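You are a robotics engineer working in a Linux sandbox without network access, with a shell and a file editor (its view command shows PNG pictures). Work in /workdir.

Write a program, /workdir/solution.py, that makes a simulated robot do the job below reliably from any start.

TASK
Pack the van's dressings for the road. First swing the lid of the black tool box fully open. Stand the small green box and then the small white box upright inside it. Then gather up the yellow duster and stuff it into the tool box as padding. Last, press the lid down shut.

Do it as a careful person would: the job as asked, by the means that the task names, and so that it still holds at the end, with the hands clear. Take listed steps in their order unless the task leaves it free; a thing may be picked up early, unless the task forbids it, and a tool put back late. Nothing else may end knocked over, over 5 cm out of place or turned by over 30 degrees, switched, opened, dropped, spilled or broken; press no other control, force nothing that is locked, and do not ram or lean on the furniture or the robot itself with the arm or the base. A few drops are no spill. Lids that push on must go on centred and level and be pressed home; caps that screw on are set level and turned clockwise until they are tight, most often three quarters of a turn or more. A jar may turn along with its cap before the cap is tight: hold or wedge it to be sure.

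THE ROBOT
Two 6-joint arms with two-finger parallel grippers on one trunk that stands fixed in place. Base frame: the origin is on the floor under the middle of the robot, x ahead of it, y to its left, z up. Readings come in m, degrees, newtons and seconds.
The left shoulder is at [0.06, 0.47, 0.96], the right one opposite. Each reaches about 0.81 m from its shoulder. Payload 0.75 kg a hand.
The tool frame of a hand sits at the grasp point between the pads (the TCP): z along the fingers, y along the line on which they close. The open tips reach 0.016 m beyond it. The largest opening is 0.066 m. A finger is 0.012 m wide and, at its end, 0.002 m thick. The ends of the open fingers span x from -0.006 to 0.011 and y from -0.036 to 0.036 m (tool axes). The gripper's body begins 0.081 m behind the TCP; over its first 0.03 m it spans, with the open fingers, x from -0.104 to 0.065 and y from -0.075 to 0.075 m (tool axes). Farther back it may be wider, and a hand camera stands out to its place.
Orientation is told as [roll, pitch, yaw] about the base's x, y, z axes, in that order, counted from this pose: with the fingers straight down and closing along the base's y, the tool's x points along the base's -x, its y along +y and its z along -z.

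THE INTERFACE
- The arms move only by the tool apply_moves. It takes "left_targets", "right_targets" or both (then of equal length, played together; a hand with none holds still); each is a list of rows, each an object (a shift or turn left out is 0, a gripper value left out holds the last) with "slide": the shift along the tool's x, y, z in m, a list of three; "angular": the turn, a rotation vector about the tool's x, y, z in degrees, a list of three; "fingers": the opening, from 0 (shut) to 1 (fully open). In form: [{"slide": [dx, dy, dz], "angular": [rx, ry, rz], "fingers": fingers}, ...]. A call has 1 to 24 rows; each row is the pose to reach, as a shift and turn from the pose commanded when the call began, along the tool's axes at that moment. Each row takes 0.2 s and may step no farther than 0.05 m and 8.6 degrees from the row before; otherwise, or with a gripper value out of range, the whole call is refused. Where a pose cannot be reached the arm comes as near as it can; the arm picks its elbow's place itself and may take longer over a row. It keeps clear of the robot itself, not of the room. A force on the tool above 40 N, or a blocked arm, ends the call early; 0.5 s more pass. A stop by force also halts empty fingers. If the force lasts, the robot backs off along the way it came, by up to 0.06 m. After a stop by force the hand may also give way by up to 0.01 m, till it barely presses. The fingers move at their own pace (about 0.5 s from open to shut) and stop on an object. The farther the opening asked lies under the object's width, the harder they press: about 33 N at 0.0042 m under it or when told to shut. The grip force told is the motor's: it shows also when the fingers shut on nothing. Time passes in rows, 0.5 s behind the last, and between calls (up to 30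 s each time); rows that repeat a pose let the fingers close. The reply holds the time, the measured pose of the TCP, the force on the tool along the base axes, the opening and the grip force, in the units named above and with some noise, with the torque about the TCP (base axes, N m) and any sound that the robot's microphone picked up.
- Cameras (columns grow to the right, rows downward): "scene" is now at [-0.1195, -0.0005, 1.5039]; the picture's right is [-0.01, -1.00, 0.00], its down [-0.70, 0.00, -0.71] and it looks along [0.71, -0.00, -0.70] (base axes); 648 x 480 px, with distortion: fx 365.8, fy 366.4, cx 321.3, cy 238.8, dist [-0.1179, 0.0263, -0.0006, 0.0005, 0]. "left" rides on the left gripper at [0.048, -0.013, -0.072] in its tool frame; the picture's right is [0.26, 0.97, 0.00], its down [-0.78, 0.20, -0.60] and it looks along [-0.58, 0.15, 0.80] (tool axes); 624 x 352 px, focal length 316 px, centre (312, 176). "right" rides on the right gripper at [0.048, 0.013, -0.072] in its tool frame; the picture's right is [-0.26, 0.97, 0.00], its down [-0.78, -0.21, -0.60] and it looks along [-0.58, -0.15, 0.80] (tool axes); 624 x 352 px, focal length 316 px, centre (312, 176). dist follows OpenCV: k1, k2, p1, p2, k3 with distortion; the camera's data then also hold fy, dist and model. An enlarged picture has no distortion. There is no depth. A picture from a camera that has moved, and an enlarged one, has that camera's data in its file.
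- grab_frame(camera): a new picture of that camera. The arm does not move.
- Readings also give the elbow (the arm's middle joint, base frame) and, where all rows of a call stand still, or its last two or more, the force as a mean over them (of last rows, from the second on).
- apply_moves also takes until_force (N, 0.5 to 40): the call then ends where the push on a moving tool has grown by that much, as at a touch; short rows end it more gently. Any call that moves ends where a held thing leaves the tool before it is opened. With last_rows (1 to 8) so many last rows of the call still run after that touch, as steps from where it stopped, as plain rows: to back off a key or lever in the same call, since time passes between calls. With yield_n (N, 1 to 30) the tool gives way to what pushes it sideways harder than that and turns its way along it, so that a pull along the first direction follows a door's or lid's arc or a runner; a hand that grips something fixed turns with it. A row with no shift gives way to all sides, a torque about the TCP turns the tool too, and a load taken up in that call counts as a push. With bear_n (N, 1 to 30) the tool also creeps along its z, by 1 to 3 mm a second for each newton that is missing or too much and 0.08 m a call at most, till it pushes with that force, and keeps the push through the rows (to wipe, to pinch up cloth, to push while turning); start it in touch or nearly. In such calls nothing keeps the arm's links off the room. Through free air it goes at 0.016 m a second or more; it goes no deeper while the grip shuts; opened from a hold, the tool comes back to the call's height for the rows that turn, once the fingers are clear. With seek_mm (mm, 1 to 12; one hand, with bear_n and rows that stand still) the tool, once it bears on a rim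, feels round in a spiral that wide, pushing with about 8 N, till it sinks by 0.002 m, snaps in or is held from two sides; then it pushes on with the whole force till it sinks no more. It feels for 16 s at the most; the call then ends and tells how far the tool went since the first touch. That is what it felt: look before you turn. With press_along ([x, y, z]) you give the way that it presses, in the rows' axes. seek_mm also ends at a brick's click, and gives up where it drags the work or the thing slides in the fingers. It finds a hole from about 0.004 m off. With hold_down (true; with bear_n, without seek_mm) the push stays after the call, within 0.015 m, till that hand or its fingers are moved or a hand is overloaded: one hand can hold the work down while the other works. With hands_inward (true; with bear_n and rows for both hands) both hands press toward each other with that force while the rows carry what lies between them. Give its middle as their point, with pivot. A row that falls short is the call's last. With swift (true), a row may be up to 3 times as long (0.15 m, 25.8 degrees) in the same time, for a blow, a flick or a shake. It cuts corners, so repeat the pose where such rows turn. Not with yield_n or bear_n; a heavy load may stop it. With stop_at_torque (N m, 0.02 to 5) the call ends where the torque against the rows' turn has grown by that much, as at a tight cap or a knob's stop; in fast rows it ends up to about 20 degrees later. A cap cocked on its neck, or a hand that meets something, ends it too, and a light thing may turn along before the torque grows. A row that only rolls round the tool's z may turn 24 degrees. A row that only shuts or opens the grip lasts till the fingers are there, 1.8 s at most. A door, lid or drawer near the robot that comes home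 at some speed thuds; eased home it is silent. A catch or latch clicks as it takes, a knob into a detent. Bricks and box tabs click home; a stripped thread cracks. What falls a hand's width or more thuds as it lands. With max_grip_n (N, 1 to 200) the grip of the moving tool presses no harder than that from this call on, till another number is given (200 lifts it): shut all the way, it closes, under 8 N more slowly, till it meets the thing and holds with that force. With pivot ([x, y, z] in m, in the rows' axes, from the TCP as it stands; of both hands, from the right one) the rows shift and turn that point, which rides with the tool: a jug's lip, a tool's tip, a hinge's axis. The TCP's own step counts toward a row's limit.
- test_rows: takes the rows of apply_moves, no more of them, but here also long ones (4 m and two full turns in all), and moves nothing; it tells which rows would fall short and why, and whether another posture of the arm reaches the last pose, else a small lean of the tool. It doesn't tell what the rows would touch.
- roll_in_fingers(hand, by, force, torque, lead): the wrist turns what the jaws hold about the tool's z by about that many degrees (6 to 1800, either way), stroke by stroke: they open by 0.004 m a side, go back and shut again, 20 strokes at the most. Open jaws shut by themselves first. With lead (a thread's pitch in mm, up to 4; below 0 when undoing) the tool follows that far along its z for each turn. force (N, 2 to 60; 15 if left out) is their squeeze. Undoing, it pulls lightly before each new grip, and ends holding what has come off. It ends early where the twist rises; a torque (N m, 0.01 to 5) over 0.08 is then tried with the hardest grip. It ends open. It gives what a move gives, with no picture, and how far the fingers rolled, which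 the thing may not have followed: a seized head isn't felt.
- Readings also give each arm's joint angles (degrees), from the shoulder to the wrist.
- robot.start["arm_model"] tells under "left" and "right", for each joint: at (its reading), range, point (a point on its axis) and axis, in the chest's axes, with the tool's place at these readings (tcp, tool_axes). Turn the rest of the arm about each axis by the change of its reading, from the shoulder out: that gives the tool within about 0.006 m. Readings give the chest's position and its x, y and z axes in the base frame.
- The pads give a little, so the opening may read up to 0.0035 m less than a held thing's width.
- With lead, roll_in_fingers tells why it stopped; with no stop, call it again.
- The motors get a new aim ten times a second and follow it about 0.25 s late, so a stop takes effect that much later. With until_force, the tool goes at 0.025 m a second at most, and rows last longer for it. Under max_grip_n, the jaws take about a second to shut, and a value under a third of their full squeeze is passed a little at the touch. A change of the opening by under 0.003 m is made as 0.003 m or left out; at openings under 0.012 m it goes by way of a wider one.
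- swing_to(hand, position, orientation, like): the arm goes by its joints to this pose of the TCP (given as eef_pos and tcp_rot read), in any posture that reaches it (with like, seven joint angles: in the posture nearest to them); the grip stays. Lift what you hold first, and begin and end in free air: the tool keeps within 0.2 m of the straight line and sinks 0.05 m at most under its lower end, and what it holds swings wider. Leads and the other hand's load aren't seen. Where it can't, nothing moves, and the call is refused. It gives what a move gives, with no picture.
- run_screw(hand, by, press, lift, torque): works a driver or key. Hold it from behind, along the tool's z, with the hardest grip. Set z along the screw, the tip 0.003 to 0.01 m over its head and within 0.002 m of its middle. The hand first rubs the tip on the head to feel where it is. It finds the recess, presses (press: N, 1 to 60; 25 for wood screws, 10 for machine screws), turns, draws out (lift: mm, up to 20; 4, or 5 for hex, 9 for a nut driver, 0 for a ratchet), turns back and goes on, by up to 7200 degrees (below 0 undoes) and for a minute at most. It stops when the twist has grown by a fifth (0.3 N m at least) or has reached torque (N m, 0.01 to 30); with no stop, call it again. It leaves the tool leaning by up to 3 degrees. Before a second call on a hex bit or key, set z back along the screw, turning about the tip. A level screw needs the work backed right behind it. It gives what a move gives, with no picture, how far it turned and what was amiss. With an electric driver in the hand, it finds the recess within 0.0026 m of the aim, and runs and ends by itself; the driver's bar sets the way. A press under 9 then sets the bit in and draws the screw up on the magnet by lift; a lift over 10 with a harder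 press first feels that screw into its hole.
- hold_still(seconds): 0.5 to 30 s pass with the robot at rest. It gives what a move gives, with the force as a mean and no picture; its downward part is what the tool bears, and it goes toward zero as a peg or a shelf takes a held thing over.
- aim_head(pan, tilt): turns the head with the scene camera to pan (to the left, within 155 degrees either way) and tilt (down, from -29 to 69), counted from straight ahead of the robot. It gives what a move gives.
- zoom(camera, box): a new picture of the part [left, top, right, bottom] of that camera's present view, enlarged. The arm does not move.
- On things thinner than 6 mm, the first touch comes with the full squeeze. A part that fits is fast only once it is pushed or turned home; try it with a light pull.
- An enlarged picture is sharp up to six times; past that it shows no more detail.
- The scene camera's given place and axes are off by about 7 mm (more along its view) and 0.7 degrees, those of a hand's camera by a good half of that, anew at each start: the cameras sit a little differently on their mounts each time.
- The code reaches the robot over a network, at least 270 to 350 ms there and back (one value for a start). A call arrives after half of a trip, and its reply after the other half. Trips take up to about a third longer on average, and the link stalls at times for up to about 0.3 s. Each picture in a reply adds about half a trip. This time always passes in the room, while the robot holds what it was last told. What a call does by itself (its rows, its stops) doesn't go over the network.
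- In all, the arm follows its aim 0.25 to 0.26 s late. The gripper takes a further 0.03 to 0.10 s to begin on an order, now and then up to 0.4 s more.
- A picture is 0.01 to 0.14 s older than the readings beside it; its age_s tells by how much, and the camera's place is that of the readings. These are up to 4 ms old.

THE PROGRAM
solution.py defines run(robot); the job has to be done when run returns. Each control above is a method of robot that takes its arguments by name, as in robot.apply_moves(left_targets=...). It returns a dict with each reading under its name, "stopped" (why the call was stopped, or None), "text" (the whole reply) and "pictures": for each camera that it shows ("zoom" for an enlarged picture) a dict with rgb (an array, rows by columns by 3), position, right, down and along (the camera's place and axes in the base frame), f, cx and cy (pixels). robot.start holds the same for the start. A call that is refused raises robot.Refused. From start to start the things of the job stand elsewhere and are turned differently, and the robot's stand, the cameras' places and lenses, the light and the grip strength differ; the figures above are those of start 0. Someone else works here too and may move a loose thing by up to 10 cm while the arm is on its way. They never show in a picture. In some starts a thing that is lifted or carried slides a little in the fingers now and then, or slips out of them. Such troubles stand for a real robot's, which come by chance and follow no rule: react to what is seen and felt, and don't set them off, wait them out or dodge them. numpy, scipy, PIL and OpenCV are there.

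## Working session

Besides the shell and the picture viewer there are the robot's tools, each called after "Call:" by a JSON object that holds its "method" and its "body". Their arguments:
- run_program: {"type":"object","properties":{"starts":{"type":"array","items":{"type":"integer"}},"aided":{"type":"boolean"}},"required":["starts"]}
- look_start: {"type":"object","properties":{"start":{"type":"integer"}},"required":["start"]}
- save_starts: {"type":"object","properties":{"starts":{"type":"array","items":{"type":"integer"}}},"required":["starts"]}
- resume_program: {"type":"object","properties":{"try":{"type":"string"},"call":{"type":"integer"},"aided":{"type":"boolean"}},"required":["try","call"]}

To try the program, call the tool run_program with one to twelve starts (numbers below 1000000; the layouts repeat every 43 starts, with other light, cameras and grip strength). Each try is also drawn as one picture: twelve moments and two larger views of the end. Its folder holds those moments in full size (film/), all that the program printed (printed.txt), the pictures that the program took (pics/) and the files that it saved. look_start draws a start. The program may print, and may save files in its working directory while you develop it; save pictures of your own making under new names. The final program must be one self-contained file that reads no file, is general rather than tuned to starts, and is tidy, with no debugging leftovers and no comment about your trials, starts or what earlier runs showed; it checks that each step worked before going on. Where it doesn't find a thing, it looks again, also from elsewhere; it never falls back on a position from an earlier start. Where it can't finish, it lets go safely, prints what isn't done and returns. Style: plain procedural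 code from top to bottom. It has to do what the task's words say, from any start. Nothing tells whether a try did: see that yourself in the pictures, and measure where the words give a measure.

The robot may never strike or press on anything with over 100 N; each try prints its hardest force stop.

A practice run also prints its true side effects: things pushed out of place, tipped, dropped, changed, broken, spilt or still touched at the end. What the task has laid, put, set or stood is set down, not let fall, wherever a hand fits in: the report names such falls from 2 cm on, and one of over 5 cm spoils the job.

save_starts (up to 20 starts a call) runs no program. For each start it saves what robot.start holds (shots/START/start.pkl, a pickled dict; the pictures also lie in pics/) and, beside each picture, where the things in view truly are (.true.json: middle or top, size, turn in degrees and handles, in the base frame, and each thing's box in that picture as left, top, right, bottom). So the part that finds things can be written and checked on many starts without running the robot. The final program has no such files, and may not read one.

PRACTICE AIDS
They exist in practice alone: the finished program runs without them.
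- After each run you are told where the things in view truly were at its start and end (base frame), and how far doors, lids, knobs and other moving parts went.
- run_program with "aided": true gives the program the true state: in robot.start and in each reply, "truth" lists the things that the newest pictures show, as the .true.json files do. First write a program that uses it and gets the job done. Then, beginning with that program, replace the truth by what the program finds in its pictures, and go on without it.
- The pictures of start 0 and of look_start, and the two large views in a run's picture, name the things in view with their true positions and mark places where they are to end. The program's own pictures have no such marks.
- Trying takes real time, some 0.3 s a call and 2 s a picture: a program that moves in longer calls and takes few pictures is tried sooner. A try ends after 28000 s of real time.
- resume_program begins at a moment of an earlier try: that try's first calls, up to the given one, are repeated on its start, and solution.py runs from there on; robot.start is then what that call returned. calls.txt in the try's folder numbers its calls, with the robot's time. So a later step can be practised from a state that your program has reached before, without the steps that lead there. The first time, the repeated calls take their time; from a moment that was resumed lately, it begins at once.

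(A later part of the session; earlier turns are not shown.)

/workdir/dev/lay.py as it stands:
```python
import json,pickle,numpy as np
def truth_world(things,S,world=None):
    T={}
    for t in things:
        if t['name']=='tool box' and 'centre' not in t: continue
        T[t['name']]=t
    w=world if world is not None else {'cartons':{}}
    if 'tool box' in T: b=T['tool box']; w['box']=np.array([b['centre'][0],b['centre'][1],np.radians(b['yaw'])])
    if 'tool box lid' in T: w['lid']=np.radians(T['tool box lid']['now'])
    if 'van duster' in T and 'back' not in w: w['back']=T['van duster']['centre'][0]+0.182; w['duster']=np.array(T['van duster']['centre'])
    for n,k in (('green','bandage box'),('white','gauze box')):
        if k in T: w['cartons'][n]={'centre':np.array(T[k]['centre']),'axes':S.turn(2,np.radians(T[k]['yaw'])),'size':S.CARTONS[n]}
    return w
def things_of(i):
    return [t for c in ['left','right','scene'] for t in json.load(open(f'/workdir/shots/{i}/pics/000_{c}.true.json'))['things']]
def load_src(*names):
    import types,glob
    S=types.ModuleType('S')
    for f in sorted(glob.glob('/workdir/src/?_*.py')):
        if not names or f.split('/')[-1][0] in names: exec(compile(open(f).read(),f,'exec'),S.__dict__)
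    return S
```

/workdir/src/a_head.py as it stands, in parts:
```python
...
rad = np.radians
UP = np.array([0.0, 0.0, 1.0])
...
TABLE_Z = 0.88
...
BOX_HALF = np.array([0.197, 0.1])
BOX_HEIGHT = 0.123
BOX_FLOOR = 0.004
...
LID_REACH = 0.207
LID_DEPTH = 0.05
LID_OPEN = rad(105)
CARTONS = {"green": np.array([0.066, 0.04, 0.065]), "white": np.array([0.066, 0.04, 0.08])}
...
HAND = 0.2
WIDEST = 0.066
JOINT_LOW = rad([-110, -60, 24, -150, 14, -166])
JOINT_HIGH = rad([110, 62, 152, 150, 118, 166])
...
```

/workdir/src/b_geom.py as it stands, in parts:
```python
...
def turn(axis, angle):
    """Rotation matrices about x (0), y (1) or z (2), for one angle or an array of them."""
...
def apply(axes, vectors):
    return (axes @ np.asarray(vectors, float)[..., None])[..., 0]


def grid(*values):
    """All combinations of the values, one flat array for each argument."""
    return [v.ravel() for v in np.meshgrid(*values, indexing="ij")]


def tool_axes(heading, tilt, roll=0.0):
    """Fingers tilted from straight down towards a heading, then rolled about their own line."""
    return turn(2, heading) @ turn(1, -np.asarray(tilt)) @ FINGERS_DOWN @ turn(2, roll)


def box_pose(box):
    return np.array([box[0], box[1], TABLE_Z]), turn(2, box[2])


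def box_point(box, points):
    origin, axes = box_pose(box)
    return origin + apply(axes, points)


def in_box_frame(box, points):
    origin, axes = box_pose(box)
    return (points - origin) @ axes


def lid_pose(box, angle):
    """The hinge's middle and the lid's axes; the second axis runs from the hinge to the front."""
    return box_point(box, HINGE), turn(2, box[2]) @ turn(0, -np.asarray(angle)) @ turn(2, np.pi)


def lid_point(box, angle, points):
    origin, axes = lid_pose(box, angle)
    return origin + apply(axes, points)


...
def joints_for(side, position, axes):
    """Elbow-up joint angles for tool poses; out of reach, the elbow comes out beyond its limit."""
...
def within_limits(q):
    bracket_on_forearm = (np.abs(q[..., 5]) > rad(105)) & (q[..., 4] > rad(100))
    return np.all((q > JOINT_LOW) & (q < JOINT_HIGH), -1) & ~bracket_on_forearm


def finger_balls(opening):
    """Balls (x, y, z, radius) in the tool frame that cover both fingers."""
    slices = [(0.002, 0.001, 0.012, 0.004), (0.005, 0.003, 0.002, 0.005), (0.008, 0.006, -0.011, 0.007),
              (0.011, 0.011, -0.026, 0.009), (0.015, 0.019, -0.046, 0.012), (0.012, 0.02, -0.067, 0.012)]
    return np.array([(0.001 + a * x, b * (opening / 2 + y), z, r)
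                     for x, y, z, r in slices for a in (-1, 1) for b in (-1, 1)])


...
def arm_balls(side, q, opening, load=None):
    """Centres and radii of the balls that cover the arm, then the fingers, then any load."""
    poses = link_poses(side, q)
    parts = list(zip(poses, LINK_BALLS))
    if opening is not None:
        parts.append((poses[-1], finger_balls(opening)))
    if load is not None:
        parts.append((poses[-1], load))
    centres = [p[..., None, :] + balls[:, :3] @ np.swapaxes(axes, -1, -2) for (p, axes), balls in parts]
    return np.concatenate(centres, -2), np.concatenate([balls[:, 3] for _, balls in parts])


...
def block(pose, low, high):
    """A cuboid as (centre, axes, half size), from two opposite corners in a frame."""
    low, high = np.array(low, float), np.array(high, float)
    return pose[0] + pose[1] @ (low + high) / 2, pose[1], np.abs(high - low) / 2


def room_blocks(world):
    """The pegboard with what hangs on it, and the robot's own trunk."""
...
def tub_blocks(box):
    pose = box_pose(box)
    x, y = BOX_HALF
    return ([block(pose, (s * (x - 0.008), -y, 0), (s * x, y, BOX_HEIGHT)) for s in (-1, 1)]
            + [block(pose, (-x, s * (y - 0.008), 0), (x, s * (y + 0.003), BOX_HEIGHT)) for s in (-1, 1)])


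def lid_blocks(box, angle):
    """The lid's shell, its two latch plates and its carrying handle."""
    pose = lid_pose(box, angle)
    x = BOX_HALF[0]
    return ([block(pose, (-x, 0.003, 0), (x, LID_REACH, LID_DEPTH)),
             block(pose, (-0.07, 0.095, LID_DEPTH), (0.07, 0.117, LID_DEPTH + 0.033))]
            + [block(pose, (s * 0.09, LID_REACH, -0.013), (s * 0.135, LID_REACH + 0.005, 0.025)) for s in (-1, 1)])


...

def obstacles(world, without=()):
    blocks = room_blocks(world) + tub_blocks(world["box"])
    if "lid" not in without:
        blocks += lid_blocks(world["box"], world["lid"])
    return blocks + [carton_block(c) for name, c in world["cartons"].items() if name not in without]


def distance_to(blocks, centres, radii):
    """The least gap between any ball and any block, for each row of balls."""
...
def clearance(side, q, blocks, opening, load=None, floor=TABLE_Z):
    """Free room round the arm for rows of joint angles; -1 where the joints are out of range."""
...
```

```bash
cd /workdir; python - <<'E'
import re
p='src/b_geom.py'; s=open(p).read()
s=s.replace('''    if load is not None:
        parts.append((poses[-1], load))
''','''    if load is not None:
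        parts.append(((poses[-1][0], np.eye(3)) if load["hangs"] else poses[-1], load["balls"]))
''')
s=s.replace('''def lid_blocks(box, angle):
    """The lid's shell, its two latch plates and its carrying handle."""
    pose = lid_pose(box, angle)
    x = BOX_HALF[0]
    return ([block(pose, (-x, 0.003, 0), (x, LID_REACH, LID_DEPTH)),
             block(pose, (-0.07, 0.095, LID_DEPTH), (0.07, 0.117, LID_DEPTH + 0.033))]
''','''def lid_blocks(box, angle, hollow=False):
    """The lid's shell (or just its top and front), its carrying handle and its two latch plates."""
    pose = lid_pose(box, angle)
    x = BOX_HALF[0]
    shell = [(0.003, LID_DEPTH - 0.005), (LID_REACH - 0.006, 0)] if hollow else [(0.003, 0)]
    return ([block(pose, (-x, y, z), (x, LID_REACH, LID_DEPTH)) for y, z in shell]
            + [block(pose, (-0.07, 0.095, LID_DEPTH), (0.07, 0.117, LID_DEPTH + 0.033))]
''')
s=s.replace('''def obstacles(world, without=()):
    blocks = room_blocks(world) + tub_blocks(world["box"])
    if "lid" not in without:
''','''def carton_balls(size):
    """Balls that fill a carton, about its middle."""
    return np.array([(*(np.array(corner) * (size / 2 - 0.009)), 0.011)
                     for corner in itertools.product((-1, 0, 1), (-1, 1), (-1, 0, 1))])


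def obstacles(world, without=()):
    blocks = room_blocks(world)
    if "tub" not in without:
        blocks += tub_blocks(world["box"])
    if "lid" not in without:
''')
open(p,'w').write(s)
p='src/a_head.py'; s=open(p).read()
s=s.replace('WIDEST = 0.066\n','TIP = 0.016\nWIDEST = 0.066\nDECK_Z = 0.833\n')
open(p,'w').write(s)
E
cat > src/e_plan.py <<'E'


# ---------------------------------------------------------------- choosing poses

HEADINGS = rad(np.arange(-180, 180, 15))
ROLLS = rad([0, 90, 180, 270])
AMPLE = 0.025
RELEASE = 0.056


def room_along(side, stages, floor=TABLE_Z):
    """The least clearance of many candidates over stages of (poses, obstacles, opening)."""
    postures = [joints_for(side, *poses) for poses, _, _ in stages]
    room = np.where(np.all([within_limits(q) for q in postures], 0), 1.0, -1.0)
    for a, b in zip(postures, postures[1:]):
        room[np.abs(a - b).max(-1) > rad(45)] = -1
    for q, (_, blocks, opening) in zip(postures, stages):
        alive = room > -0.02
        room[alive] = np.minimum(room[alive], clearance(side, q[alive], blocks, opening, floor=floor))
    return room


def shifted(pose, shift=(0, 0, 0), own=(0, 0, 0)):
    """A pose moved along the base's axes and along its own."""
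    return pose[0] + shift + apply(pose[1], own), pose[1]


def choose(job, stages, poses, cost, sides=("left", "right"), ample=AMPLE, floor=TABLE_Z):
    """The arm and the series of poses with the most room for the least cost."""
    plans = []
    for side in sides:
        room = room_along(side, stages, floor)
        spin = np.abs(joints_for(side, *poses[0]) - HOME)[:, 3:].sum(-1)
        score = np.minimum(room, ample) - cost - 0.0005 * spin + job["luck"](len(room))
        best = np.argmax(score)
        plans.append({"side": side, "score": score[best], "room": room[best], "index": best,
                      "poses": [(p[best], axes[best]) for p, axes in poses]})
    return max(plans, key=lambda plan: plan["score"])


def against_lid(box, angle, spots, axes, opens, gap=0.0):
    """Tool poses in which the shut fingers lie against the lid, from inside or from outside."""
    origin, frame = lid_pose(box, angle)
    balls = finger_balls(0.0)
    tcp = spots - TIP * (frame.T @ axes)[..., 2]
    x, y, z = np.moveaxis(tcp[:, None] + balls[:, :3] @ np.swapaxes(frame.T @ axes, -1, -2), -1, 0)
    radius = balls[:, 3]
    inset = np.minimum(BOX_HALF[0] - np.abs(x), LID_REACH - y)
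    if opens:
        face = np.where((inset > radius + 0.008) & (gap == 0), LID_DEPTH - 0.005, -gap)
        shift = np.where(inset > -radius / 2, face - radius - z, np.inf).min(-1)
    else:
        shift = np.where(inset > -radius / 2, LID_DEPTH + gap + radius - z, -np.inf).max(-1)
    return origin + apply(frame, tcp + shift[:, None] * UP), axes


def plan_lid_push(job, angles):
    """Shut fingers that push the lid through these angles."""
    opens = angles[-1] > angles[0]
    x, y, heading, tilt, roll = grid([-0.165, -0.12, 0.12, 0.165], [0.14, 0.175], HEADINGS,
                                     rad(np.arange(0, 91, 15)), ROLLS)
    spots, axes = np.stack([x, y, 0 * x], -1), tool_axes(heading, tilt, roll)
    poses = [against_lid(job["box"], angles[0], spots, axes, opens, 0.025)]
    stages = [(poses[0], obstacles(job), 0.0)]
    for angle in angles:
        poses.append(against_lid(job["box"], angle, spots, axes, opens))
        stages += [(poses[-1], obstacles({**job, "lid": angle}), None), (poses[-1], obstacles(job, ["lid"]), 0.0)]
    facing = np.abs(axes[..., 2] @ lid_pose(job["box"], np.mean(angles))[1][:, 2])
    return choose(job, stages, poses, 0.004 * (1 - facing) + 0.05 * (0.175 - y), ample=0.02)


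def plan_lid_pinch(job, angles):
    """A light pinch on the lid's side wall, which draws it through these angles and slips out."""
    end, y, skew, first, last, roll = grid([-1, 1], [0.135, 0.16], rad([-20, -10, 0, 10, 20]),
                                           rad(np.arange(30, 91, 10)), rad([70, 80, 90]), [0, np.pi])
    spots = np.stack([end * (BOX_HALF[0] - 0.002), y, 0.01 + 0 * y], -1)
    heading = job["box"][2] + np.pi / 2 + skew
    poses = [(lid_point(job["box"], angle, spots), tool_axes(heading, first + t * (last - first), roll))
             for angle, t in zip(angles, np.linspace(0, 1, len(angles)))]
    poses = [shifted(poses[0], own=(0, 0, -0.06))] + poses + [shifted(poses[-1], own=(0, 0, -0.14))]
    stages = [(poses[0], obstacles(job), RELEASE)]
    for angle, pose in zip(angles, poses[1:]):
        stages += [(pose, obstacles({**job, "lid": angle}), None),
                   (pose, obstacles(job, ["lid"]) + lid_blocks(job["box"], angle, hollow=True), 0.004)]
    stages.append((poses[-1], obstacles({**job, "lid": rad(35)}), RELEASE))
    return choose(job, stages, poses, 0.01 * np.abs(skew) + 0.05 * (0.16 - y), ample=0.014)


def plan_lid_press(job):
    """Shut fingertips, as upright as may be, on the front of the lowered lid."""
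    x, heading, tilt, roll = grid(np.linspace(-0.15, 0.15, 7), HEADINGS, rad(np.arange(0, 61, 7.5)), ROLLS)
    touch = shifted((lid_point(job["box"], job["lid"], np.stack([x, 0.165 + 0 * x, LID_DEPTH + 0 * x], -1)),
                     tool_axes(heading, tilt, roll)), own=(0, 0, -TIP))
    poses = [shifted(touch, 0.035 * UP), touch]
    stages = [(poses[0], obstacles(job), 0.0), (shifted(touch, -0.02 * UP), obstacles(job), None)]
    return choose(job, stages, poses, 0.015 * tilt + 0.02 * np.abs(x), ample=0.015)


def plan_box_drag(job, distance):
    """Shut fingertips inside the wall that faces the robot, which draw the box that far nearer."""
    heading, tilt, roll = grid(HEADINGS, rad(np.arange(0, 46, 7.5)), ROLLS)
    towards = -box_pose(job["box"])[1][0, :2]
    reach = np.min((BOX_HALF - 0.012) / np.maximum(np.abs(towards), 1e-6))
    tips = np.tile(box_point(job["box"], [*(towards * reach), BOX_HEIGHT - 0.025]), (len(tilt), 1))
    touch = shifted((tips, tool_axes(heading, tilt, roll)), own=(0, 0, -TIP))
    poses = [shifted(touch, (0.035, 0, 0.05)), shifted(touch, (0.035, 0, 0)), shifted(touch, (-distance, 0, 0))]
    stages = [(poses[0], obstacles(job), 0.0), (poses[1], obstacles(job), 0.0), (touch, obstacles(job), None),
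              (poses[2], obstacles(job, ["tub"]), 0.0)]
    return choose(job, stages, poses, 0.01 * np.abs(touch[1][:, 0, 2]) + 0.003 * tilt, ample=0.015)


def carton_grips():
    """Ways to hold a carton, as poses from the middle of its top, and what each costs."""
    tilt, roll, along, depth = grid(rad(np.arange(-60, 61, 15)), [0, np.pi], [-0.017, 0, 0.017], [0.005, 0.016])
    cost = 0.15 * np.abs(along) + 0.4 * (0.016 - depth) + 0.003 * tilt ** 2
    return np.stack([along, 0 * along, -depth], -1), tool_axes(0 * tilt, tilt, roll), cost


def grip_poses(tops, frames, points, axes):
    return tops + apply(frames, points), frames @ axes


def carton_top(carton):
    return carton["centre"] + carton["axes"][:, 2] * carton["size"][2] / 2


def rate_picks(job, side, name):
    """For each grip: the best score for picking the carton up with it, and how to go about it."""
    carton = job["cartons"][name]
    points, axes, _ = carton_grips()
    grip, lean, twist = grid(np.arange(len(points)), rad([0, -8, 8, -16, 16]), rad([0, -10, 10, -20, 20]))
    slants = turn(2, twist) @ turn(0, lean)
    pose = grip_poses(carton_top(carton), carton["axes"], points[grip], slants @ axes[grip])
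    blocks = obstacles(job, [name])
    floor = carton_top(carton)[2] - carton["size"][2]
    openings = np.array([WIDEST, RELEASE])
    rooms = np.array([room_along(side, [(p, blocks, opening) for p in
                                        (pose, shifted(pose, own=LOOK), shifted(pose, 0.04 * UP))], floor)
                      for opening in openings]).T
    cost = (0.02 * np.abs(lean) + 0.012 * np.abs(twist))[:, None] + 0.5 * (WIDEST - openings)
    score = (np.minimum(rooms, 0.02) - cost).reshape(len(points), -1)
    best = np.argmax(score, 1) + np.arange(len(points)) * score.shape[1]
    return [{"score": score.flat[k], "room": rooms.flat[k], "opening": openings[k % 2],
             "point": points[grip[k // 2]], "axes": slants[k // 2] @ axes[grip[k // 2]]} for k in best]


def box_spots(job, name):
    """Places for a carton on the box's floor: tops, frames and costs."""
    x, y, yaw = grid(np.arange(-0.14, 0.141, 0.02), np.arange(-0.05, 0.051, 0.0167), HEADINGS)
    tops = box_point(job["box"], np.stack([x, y, 0 * x + BOX_FLOOR + CARTONS[name][2]], -1))
    frames = turn(2, job["box"][2] + yaw)
    balls = carton_balls(CARTONS[name])
    centres = (tops - UP * CARTONS[name][2] / 2)[:, None] + balls[:, :3] @ np.swapaxes(frames, -1, -2)
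    gap = distance_to(obstacles(job, [name]), centres, balls[:, 3])
    packed = [in_box_frame(job["box"], job["cartons"][other]["centre"])[0] for other in job["packed"]]
    inward = 0.14 - x * np.sign(packed[0] if packed else x)
    cost = 0.07 * inward + 0.6 * np.maximum(0.02 - gap, 0)
    return tops[gap > 0.008], frames[gap > 0.008], cost[gap > 0.008]


def deck_spots(name):
    """Places for a carton on the robot's own deck, where either hand can take it again."""
    yaw = HEADINGS
    return np.tile([0.08, 0.0, DECK_Z + CARTONS[name][2]], (len(yaw), 1)), turn(2, yaw), 0 * yaw


def rate_placings(job, side, name, spots, grips):
    """Scores for setting a carton down, by grip and spot, and the tool's poses for them."""
    tops, frames, cost = spots
    grip, spot = grid(np.arange(len(grips[0])), np.arange(len(tops)))
    pose = grip_poses(tops[spot], frames[spot], grips[0][grip], grips[1][grip])
    blocks = obstacles(job, [name])
    room = room_along(side, [(shifted(pose, h * UP), blocks, RELEASE) for h in (0, 0.05, 0.1)],
                      tops[0, 2] - CARTONS[name][2])
    shape = len(grips[0]), len(tops)
    return (np.minimum(room, 0.02) - cost[spot]).reshape(shape), room.reshape(shape)
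E
python - <<'E'
p='/workdir/src/a_head.py'; s=open(p).read()
s=s.replace('JOINT_LOW =','HOME = rad([0, -19.3, 91, 0, 109, 0])\nLOOK = (0.02, 0, -0.065)\nJOINT_LOW =')
open(p,'w').write(s)
E
cat > dev/f2.py <<'E'
from lay import *
import time,sys
S=load_src('a','b','c','e'); globals().update({k:v for k,v in S.__dict__.items() if k[0]!='_'})
def d(p):
    z=p['poses'][1][1][:,2]
    return '%s%3d t%2d h%4d'%(p['side'][0],max(-99,p['room']*1000),np.degrees(np.arccos(-z[2])),np.degrees(np.arctan2(z[1],z[0])))
for i in range(43):
    w=truth_world(things_of(i),S); w['luck']=lambda n:0; w['packed']=[]; t0=time.time()
    o=plan_lid_push(w,rad([68,78,88]))
    w['lid']=LID_OPEN
    dr=plan_box_drag(w,.04)
    w['cartons']={}
    c=plan_lid_push(w,rad([105,87,69,52])); p=plan_lid_pinch(w,rad([105,87,69,52]))
    w['lid']=rad(2); pr=plan_lid_press(w)
    print('%2d %4d'%(i,np.degrees(w['box'][2])),'open',d(o),'| drag',d(dr),'| push',d(c),'| pinch',d(p),'| press',d(pr),'%.1f'%(time.time()-t0),flush=True)
E
cd dev; python f2.py
```

```text
 0   50 open r 24 t90 h 135 | drag r -2 t45 h 119 | push l 24 t59 h -29 | pinch r 12 t29 h 130 | press r 34 t 0 h   0 0.8
 1  104 open l 24 t90 h-119 | drag l-20 t37 h -90 | push l 24 t75 h  14 | pinch r-99 t29 h-166 | press l 34 t14 h -29 0.8
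 2   96 open l 21 t75 h-119 | drag r-20 t45 h  90 | push l 24 t75 h  14 | pinch r-99 t29 h-174 | press l 34 t14 h -29 0.8
 3   90 open r 23 t90 h 105 | drag r-22 t14 h  75 | push l 24 t75 h  14 | pinch l-99 t29 h 180 | press r 20 t22 h  14 0.8
 4   55 open r 24 t90 h 135 | drag r -5 t45 h 119 | push l 24 t59 h -29 | pinch r 15 t40 h 124 | press r 34 t 7 h  45 0.8
 5   88 open r 24 t90 h 135 | drag l-20 t 7 h -75 | push r 24 t59 h -14 | pinch l-99 t29 h 178 | press l 34 t14 h -29 0.8
 6 -177 open l 24 t90 h-105 | drag l 20 t 0 h   0 | push r 24 t59 h 105 | pinch l 18 t70 h -87 | press l 34 t 0 h   0 0.9
 7  -90 open l 24 t90 h  14 | drag r 19 t 0 h   0 | push r-32 t90 h  45 | pinch r 14 t29 h   0 | press r 34 t 0 h   0 0.9
 8   78 open r 24 t90 h 119 | drag l-21 t14 h -75 | push r 24 t75 h -14 | pinch l-99 t29 h 167 | press l 21 t29 h -29 0.7
 9   89 open r 24 t90 h 135 | drag l-20 t29 h -90 | push r 24 t59 h   0 | pinch l-99 t29 h 179 | press l 20 t22 h -44 0.9
10   78 open r 24 t90 h 150 | drag l-21 t 7 h -59 | push l 25 t75 h   0 | pinch l-99 t29 h 167 | press l 34 t 7 h -29 0.9
11  -93 open r 24 t75 h -14 | drag l 19 t 0 h   0 | push r-78 t90 h  59 | pinch r -8 t50 h  -3 | press l 34 t 0 h   0 0.8
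12  -90 open r 24 t90 h -14 | drag l 19 t 0 h   0 | push l-32 t90 h -45 | pinch l 14 t29 h   0 | press l 34 t 0 h   0 0.9
13  107 open l 24 t90 h-135 | drag l-20 t45 h -90 | push l 24 t59 h  14 | pinch r-99 t29 h-163 | press l 34 t14 h -29 0.7
14   92 open l 24 t90 h-119 | drag l-20 t 7 h -29 | push l 24 t75 h   0 | pinch l-99 t29 h-178 | press l 34 t 7 h -29 0.9
15  111 open l 20 t90 h-119 | drag l-14 t45 h-119 | push r 22 t75 h  29 | pinch r-99 t29 h-159 | press l 28 t 7 h -29 0.8
16  -89 open r 24 t90 h -14 | drag l 19 t 0 h   0 | push l-45 t90 h -59 | pinch r 19 t50 h   1 | press l 34 t 0 h   0 0.8
17   92 open l 24 t90 h-119 | drag l-20 t22 h -90 | push l 24 t75 h  14 | pinch r-99 t29 h-178 | press l 33 t22 h -29 0.8
18  -91 open l 24 t90 h   0 | drag l 19 t 0 h   0 | push l-37 t90 h -45 | pinch l 19 t40 h  -1 | press l 34 t 0 h   0 1.0
19  -90 open r 24 t90 h -14 | drag l 19 t 0 h   0 | push l-32 t90 h -45 | pinch l 14 t29 h   0 | press l 34 t 0 h   0 1.0
20  -83 open l 20 t90 h   0 | drag l 19 t 0 h   0 | push l-26 t90 h -45 | pinch l 19 t40 h   6 | press l 34 t 0 h   0 0.9
21   88 open r 24 t90 h 135 | drag l-21 t 7 h -59 | push l 24 t75 h   0 | pinch l-99 t29 h 178 | press l 34 t 7 h -29 0.9
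22  179 open l 24 t90 h-105 | drag l 19 t 0 h   0 | push r 24 t59 h 105 | pinch l 19 t40 h -91 | press l 34 t 0 h   0 0.8
23  -90 open r 24 t90 h   0 | drag l 19 t 0 h   0 | push l-45 t90 h -59 | pinch l 19 t59 h   0 | press l 34 t 0 h   0 0.7
24   77 open r 24 t90 h 135 | drag l-20 t 7 h-135 | push l 24 t75 h -14 | pinch l-99 t29 h 167 | press l 21 t14 h -59 0.9
25  148 open l 22 t90 h-135 | drag l  6 t45 h-119 | push r 24 t59 h  75 | pinch l 18 t29 h-102 | press l 34 t 0 h   0 0.9
26    0 open r 24 t90 h 105 | drag r 22 t 7 h  90 | push l 24 t75 h -90 | pinch r 19 t59 h  90 | press r 34 t 7 h  59 0.8
27   75 open r 24 t90 h 119 | drag l-20 t14 h -90 | push r 25 t75 h -14 | pinch l-99 t29 h 165 | press l 23 t29 h -29 0.7
28  -90 open l 24 t90 h   0 | drag l 19 t 0 h   0 | push l-32 t90 h -45 | pinch l 14 t29 h   0 | press l 34 t 0 h   0 1.0
29  -90 open r 24 t90 h -14 | drag l 19 t 0 h   0 | push r-32 t90 h  45 | pinch l 19 t40 h   0 | press l 34 t 0 h   0 0.8
30  -94 open r 24 t75 h -14 | drag l 19 t 0 h   0 | push r-72 t90 h  59 | pinch r -2 t50 h  -4 | press l 34 t 0 h   0 0.9
31  127 open l 24 t90 h-150 | drag l -1 t45 h-135 | push r 24 t59 h  44 | pinch l 15 t40 h-123 | press l 34 t 0 h   0 0.8
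32  -95 open r 24 t90 h -14 | drag l 19 t 0 h   0 | push r-26 t90 h  45 | pinch r 19 t40 h  -5 | press l 34 t 0 h   0 0.8
33   -9 open l 24 t90 h  29 | drag l 19 t 0 h   0 | push l 25 t75 h-105 | pinch r-99 t29 h  81 | press l 34 t 7 h -59 0.7
34   86 open r 24 t90 h 119 | drag l-20 t14 h -14 | push r 24 t75 h -14 | pinch l-99 t29 h 176 | press l 33 t22 h -29 0.8
35  172 open l 24 t90 h-105 | drag l 19 t 7 h -90 | push r 24 t75 h  90 | pinch l 19 t50 h -98 | press l 34 t 0 h   0 0.7
36 -179 open l 24 t75 h-105 | drag l 23 t 7 h -90 | push r 25 t75 h  90 | pinch l 13 t59 h -99 | press r 34 t 7 h  59 0.9
37 -103 open r 24 t90 h -14 | drag l 18 t 0 h   0 | push r 14 t90 h  59 | pinch l 15 t70 h -13 | press l 34 t 0 h   0 0.8
38  -96 open r 25 t90 h -14 | drag l 19 t 0 h   0 | push r-23 t90 h  59 | pinch r 19 t50 h  -6 | press l 34 t 0 h   0 0.7
39   81 open r 24 t90 h 119 | drag l-21 t14 h -75 | push r 25 t75 h -14 | pinch l-99 t29 h 171 | press r 33 t22 h  44 0.7
40   92 open l 24 t90 h-119 | drag l-20 t 7 h -90 | push l 24 t75 h   0 | pinch l-99 t29 h-178 | press l 24 t14 h -29 0.7
41 -179 open l 24 t90 h-105 | drag l 20 t 0 h   0 | push r 24 t59 h 105 | pinch l 19 t59 h -89 | press l 34 t 0 h   0 0.6
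42  -90 open r 24 t90 h -14 | drag l 19 t 0 h   0 | push l-60 t90 h -59 | pinch r  9 t50 h   0 | press l 34 t 0 h   0 0.8
```

```bash
cd /workdir; python - <<'E'
p='/workdir/src/e_plan.py'; s=open(p).read()
s=s.replace("opens, 0.025)]","opens, 0.035)]").replace("0.05 * (0.175 - y), ample=0.02)","0.05 * (0.175 - y), ample=0.03)")
open(p,'w').write(s)
E
cat > dev/f3.py <<'E'
from lay import *
import time,sys
S=load_src('a','b','c','e'); globals().update({k:v for k,v in S.__dict__.items() if k[0]!='_'})
for i in range(43):
    w=truth_world(things_of(i),S); w['luck']=lambda n:0; w['packed']=[]; t0=time.time()
    if i in (11,30): w['box'][0]-=.04
    w['lid']=LID_OPEN
    line='%2d %4d'%(i,np.degrees(w['box'][2]))
    G=carton_grips()
    for name in ('green','white'):
        pk=rate_picks(w,'right',name); ps=np.array([p['score'] for p in pk])-G[2]
        spots=box_spots(w,name)
        res={}
        for side in ('right','left'):
            res[side]=rate_placings(w,side,name,spots,G)
        tot=res['right'][0]+ps[:,None]; g,s=np.unravel_index(np.argmax(tot),tot.shape)
        line+=' | pk %3d(%3d) direct %3d: pk%3d pl%3d'%(ps.max()*1000,pk[np.argmax(ps)]['room']*1000,tot.max()*1000,pk[g]['room']*1000,res['right'][1][g,s]*1000)
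        best=(tot.max(),s,'D')
        for side in res:
            t=res[side][0]-G[2][:,None]; g2,s2=np.unravel_index(np.argmax(t),t.shape)
            line+=' %s%3d(%3d)'%(side[0],t.max()*1000,res[side][1][g2,s2]*1000)
            best=max(best,(t.max()+ps.max()-.008,s2,side[0].upper()))
        s=best[1]; c=w['cartons'][name]; c['centre']=spots[0][s]-UP*c['size'][2]/2; c['axes']=spots[1][s]; w['packed'].append(name)
        line+=' %s x%4d'%(best[2],in_box_frame(w['box'],c['centre'])[0]*1000)
    print(line,'%.1f'%(time.time()-t0),flush=True)
E
cd dev; python f3.py
```

```text
 0   50 | pk  20( 28) direct  38: pk 28 pl 21 r 18( 21) l-18(-15) D x-120 | pk  20( 48) direct  30: pk 48 pl 21 r 10( 21) l-29(-10) D x -40 12.1
 1  104 | pk   6( 17) direct   8: pk 17 pl  8 r  1( 14) l 16( 22) L x 140 | pk  20( 33) direct  15: pk 43 pl 11 r -4( 11) l 12( 20) L x  40 10.5
 2   96 | pk   1( 11) direct   6: pk  6 pl 15 r 11( 13) l 18( 21) L x 120 | pk  20( 48) direct  22: pk 49 pl 15 r  2( 15) l 10( 21) L x  20 12.7
 3   90 | pk  11( 22) direct  25: pk 20 pl 17 r 13( 21) l 13( 21) D x-100 | pk  20( 48) direct  14: pk 20 pl  8 r -1( 14) l  5( 20) L x  60 11.2
 4   55 | pk  20( 30) direct  36: pk 30 pl 20 r 16( 20) l-16(-13) D x-120 | pk  20( 48) direct  32: pk 48 pl 20 r 12( 20) l-27( -9) D x -39 12.2
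 5   88 | pk  17( 21) direct  29: pk 19 pl 21 r 13( 21) l 13( 21) D x-120 | pk  20( 48) direct  25: pk 48 pl 19 r  5( 19) l  5( 20) D x -39 14.4
 6 -177 | pk   4( 15) direct  -5: pk 15 pl -2 r  5( 13) l 18( 21) L x 120 | pk  20( 41) direct   9: pk 20 pl  2 r -6( 11) l 11( 18) L x  40 13.8
 7  -90 | pk  12( 19) direct  30: pk 19 pl 24 r 18( 21) l 18( 22) D x 120 | pk  20( 48) direct  34: pk 48 pl 21 r 14( 21) l 10( 19) D x  60 17.8
 8   78 | pk  20( 33) direct  25: pk 20 pl 13 r  9( 17) l  0(  2) D x -99 | pk  20( 48) direct   9: pk 60 pl 14 r -8( 14) l-10( 12) D x -19 5.7
 9   89 | pk  20( 33) direct  35: pk 32 pl 21 r 15( 21) l 13( 21) D x -80 | pk  20( 35) direct  17: pk 22 pl  6 r -2(  6) l  6( 19) L x  40 10.3
10   78 | pk  15( 20) direct  29: pk 18 pl 19 r 15( 29) l  5( 13) D x -80 | pk  20( 48) direct  22: pk 48 pl  7 r  2(  7) l -3( 13) D x-140 10.0
11  -93 | pk   5( 18) direct  23: pk 15 pl 21 r 18( 22) l 18( 22) D x 120 | pk  20( 48) direct  33: pk 48 pl 24 r 13( 24) l 12( 21) D x  60 26.9
12  -90 | pk  20( 32) direct  37: pk 33 pl 21 r 17( 21) l 18( 22) D x 120 | pk  20( 48) direct  31: pk 48 pl 20 r 11( 20) l 12( 21) D x  40 25.3
13  107 | pk  20( 33) direct  22: pk 34 pl  5 r  2(  5) l 18( 22) L x 120 | pk  20( 48) direct  17: pk 49 pl 12 r -2( 12) l 12( 20) L x  40 10.8
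14   92 | pk  20( 33) direct  34: pk 32 pl 19 r 14( 19) l 17( 18) D x -80 | pk  20( 48) direct  16: pk 60 pl 14 r -3( 14) l  7( 20) L x  20 15.2
15  111 | pk  19( 22) direct  18: pk 19 pl  3 r -1(  3) l 18( 21) L x 120 | pk  20( 48) direct  11: pk 24 pl  7 r -8(  7) l 11( 25) L x  20 11.8
16  -89 | pk  19( 22) direct  33: pk 22 pl 15 r 14( 20) l 18( 22) D x 120 | pk  20( 48) direct  26: pk 49 pl 18 r  6( 18) l 11( 21) D x   0 19.1
17   92 | pk  20( 29) direct  33: pk 25 pl 21 r 13( 21) l 14( 19) D x-120 | pk  20( 48) direct  20: pk 48 pl 16 r  0( 16) l  6( 21) D x -39 11.9
18  -91 | pk  20( 32) direct  37: pk 33 pl 21 r 17( 21) l 18( 22) D x 120 | pk  20( 32) direct  31: pk 48 pl 20 r 11( 20) l 12( 21) D x  40 27.7
19  -90 | pk  20( 23) direct  38: pk 23 pl 22 r 18( 22) l 18( 22) D x 120 | pk  20( 48) direct  30: pk 38 pl 20 r 10( 20) l 11( 25) D x  20 18.2
20  -83 | pk  19( 21) direct  33: pk 33 pl 20 r 13( 20) l 18( 22) D x  60 | pk  20( 48) direct  29: pk 48 pl 16 r  9( 16) l 17( 21) D x 139 17.3
21   88 | pk  20( 33) direct  33: pk 33 pl 15 r 13( 15) l 13( 21) D x-120 | pk  20( 40) direct  20: pk 48 pl 16 r  0( 16) l  2( 17) D x -39 10.0
22  179 | pk  20( 23) direct  18: pk 22 pl  9 r  3( 14) l 18( 21) L x 120 | pk  20( 48) direct  12: pk 60 pl 11 r -7( 11) l 11( 18) L x  40 9.8
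23  -90 | pk  12( 19) direct  20: pk 19 pl 17 r  9( 17) l 18( 22) L x-120 | pk  20( 48) direct  21: pk 43 pl 14 r  1( 14) l 11( 20) L x -19 11.3
24   77 | pk   9( 15) direct  21: pk 15 pl 14 r 15( 24) l  5( 13) D x 100 | pk  20( 48) direct  27: pk 48 pl 20 r  7( 20) l-16(  1) D x -19 9.4
25  148 | pk  20( 33) direct -17: pk 24 pl-25 r-20(-13) l 18( 22) L x 120 | pk  19( 27) direct -18: pk 33 pl-24 r-36(-21) l 11( 21) L x  20 10.8
26    0 | pk  20( 25) direct  37: pk 33 pl 21 r 17( 21) l 13( 15) D x-120 | pk  20( 48) direct  31: pk 48 pl 18 r 11( 18) l -1( 14) D x -39 9.4
27   75 | pk  20( 33) direct  33: pk 33 pl 21 r 13( 21) l -2(  2) D x-120 | pk  20( 48) direct  19: pk 60 pl 14 r  0( 14) l-10( 12) D x -19 6.0
28  -90 | pk   3( 11) direct  19: pk 11 pl 24 r 15( 28) l 18( 22) D x  80 | pk  20( 47) direct  25: pk 48 pl 14 r  5( 14) l 12( 22) D x 140 17.1
29  -90 | pk  20( 26) direct  33: pk 43 pl 21 r 14( 20) l 18( 22) D x 120 | pk  20( 48) direct  26: pk 49 pl 18 r  6( 18) l 11( 24) D x   0 12.6
30  -94 | pk  19( 21) direct  38: pk 21 pl 20 r 18( 22) l 18( 22) D x 120 | pk  20( 48) direct  32: pk 48 pl 20 r 12( 20) l 12( 20) D x  40 18.3
31  127 | pk   6( 13) direct  -7: pk 13 pl-12 r-15(-11) l 18( 21) L x 120 | pk  20( 48) direct  -8: pk 38 pl -9 r-26( -7) l 11( 25) L x  20 9.3
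32  -95 | pk  17( 23) direct  34: pk 23 pl 20 r 17( 21) l 18( 22) D x 100 | pk  20( 48) direct  30: pk 48 pl 20 r 10( 20) l 11( 21) D x  20 14.1
33   -9 | pk  20( 32) direct  21: pk 20 pl 18 r 10( 18) l 18( 22) L x-120 | pk  20( 48) direct  11: pk 54 pl  7 r -8(  7) l 10( 20) L x -19 6.9
34   86 | pk  13( 20) direct  24: pk 21 pl 18 r 12( 19) l 13( 15) D x -60 | pk  20( 48) direct  29: pk 48 pl 16 r  9( 16) l  2( 17) D x-139 6.8
35  172 | pk  13( 19) direct  11: pk 19 pl  5 r  0(  7) l 17( 21) L x 120 | pk  17( 24) direct   6: pk 48 pl  4 r-11(  4) l 11( 20) L x  40 6.0
36 -179 | pk  15( 19) direct  20: pk 19 pl 12 r  5( 13) l 17( 21) L x 120 | pk  18( 41) direct  15: pk 44 pl  7 r -4(  7) l 12( 21) L x  40 10.7
37 -103 | pk  20( 33) direct  37: pk 33 pl 20 r 17( 20) l 18( 22) D x 100 | pk  20( 47) direct  32: pk 48 pl 24 r 12( 24) l 12( 20) D x  40 14.7
38  -96 | pk  20( 28) direct  33: pk 36 pl 21 r 13( 21) l 18( 22) D x 120 | pk  20( 48) direct  24: pk 48 pl 19 r  4( 19) l 11( 20) D x  40 15.4
39   81 | pk  20( 33) direct  34: pk 32 pl 23 r 14( 23) l  6(  8) D x-100 | pk  20( 47) direct  20: pk 48 pl 14 r  0( 14) l  0( 15) D x -20 6.6
40   92 | pk  19( 19) direct  23: pk 31 pl 15 r  3( 15) l 13( 21) L x 120 | pk  20( 31) direct  15: pk 49 pl 15 r  0( 15) l  0( 16) D x -60 6.6
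41 -179 | pk  17( 27) direct  28: pk 27 pl 13 r 13( 15) l 18( 21) D x 100 | pk  20( 48) direct  12: pk 60 pl 14 r -7( 14) l  9( 20) L x   0 7.8
42  -90 | pk  19( 20) direct  35: pk 20 pl 24 r 16( 24) l 18( 22) D x  80 | pk  20( 48) direct  21: pk 60 pl 19 r  1( 19) l 10( 19) L x  20 14.4
```

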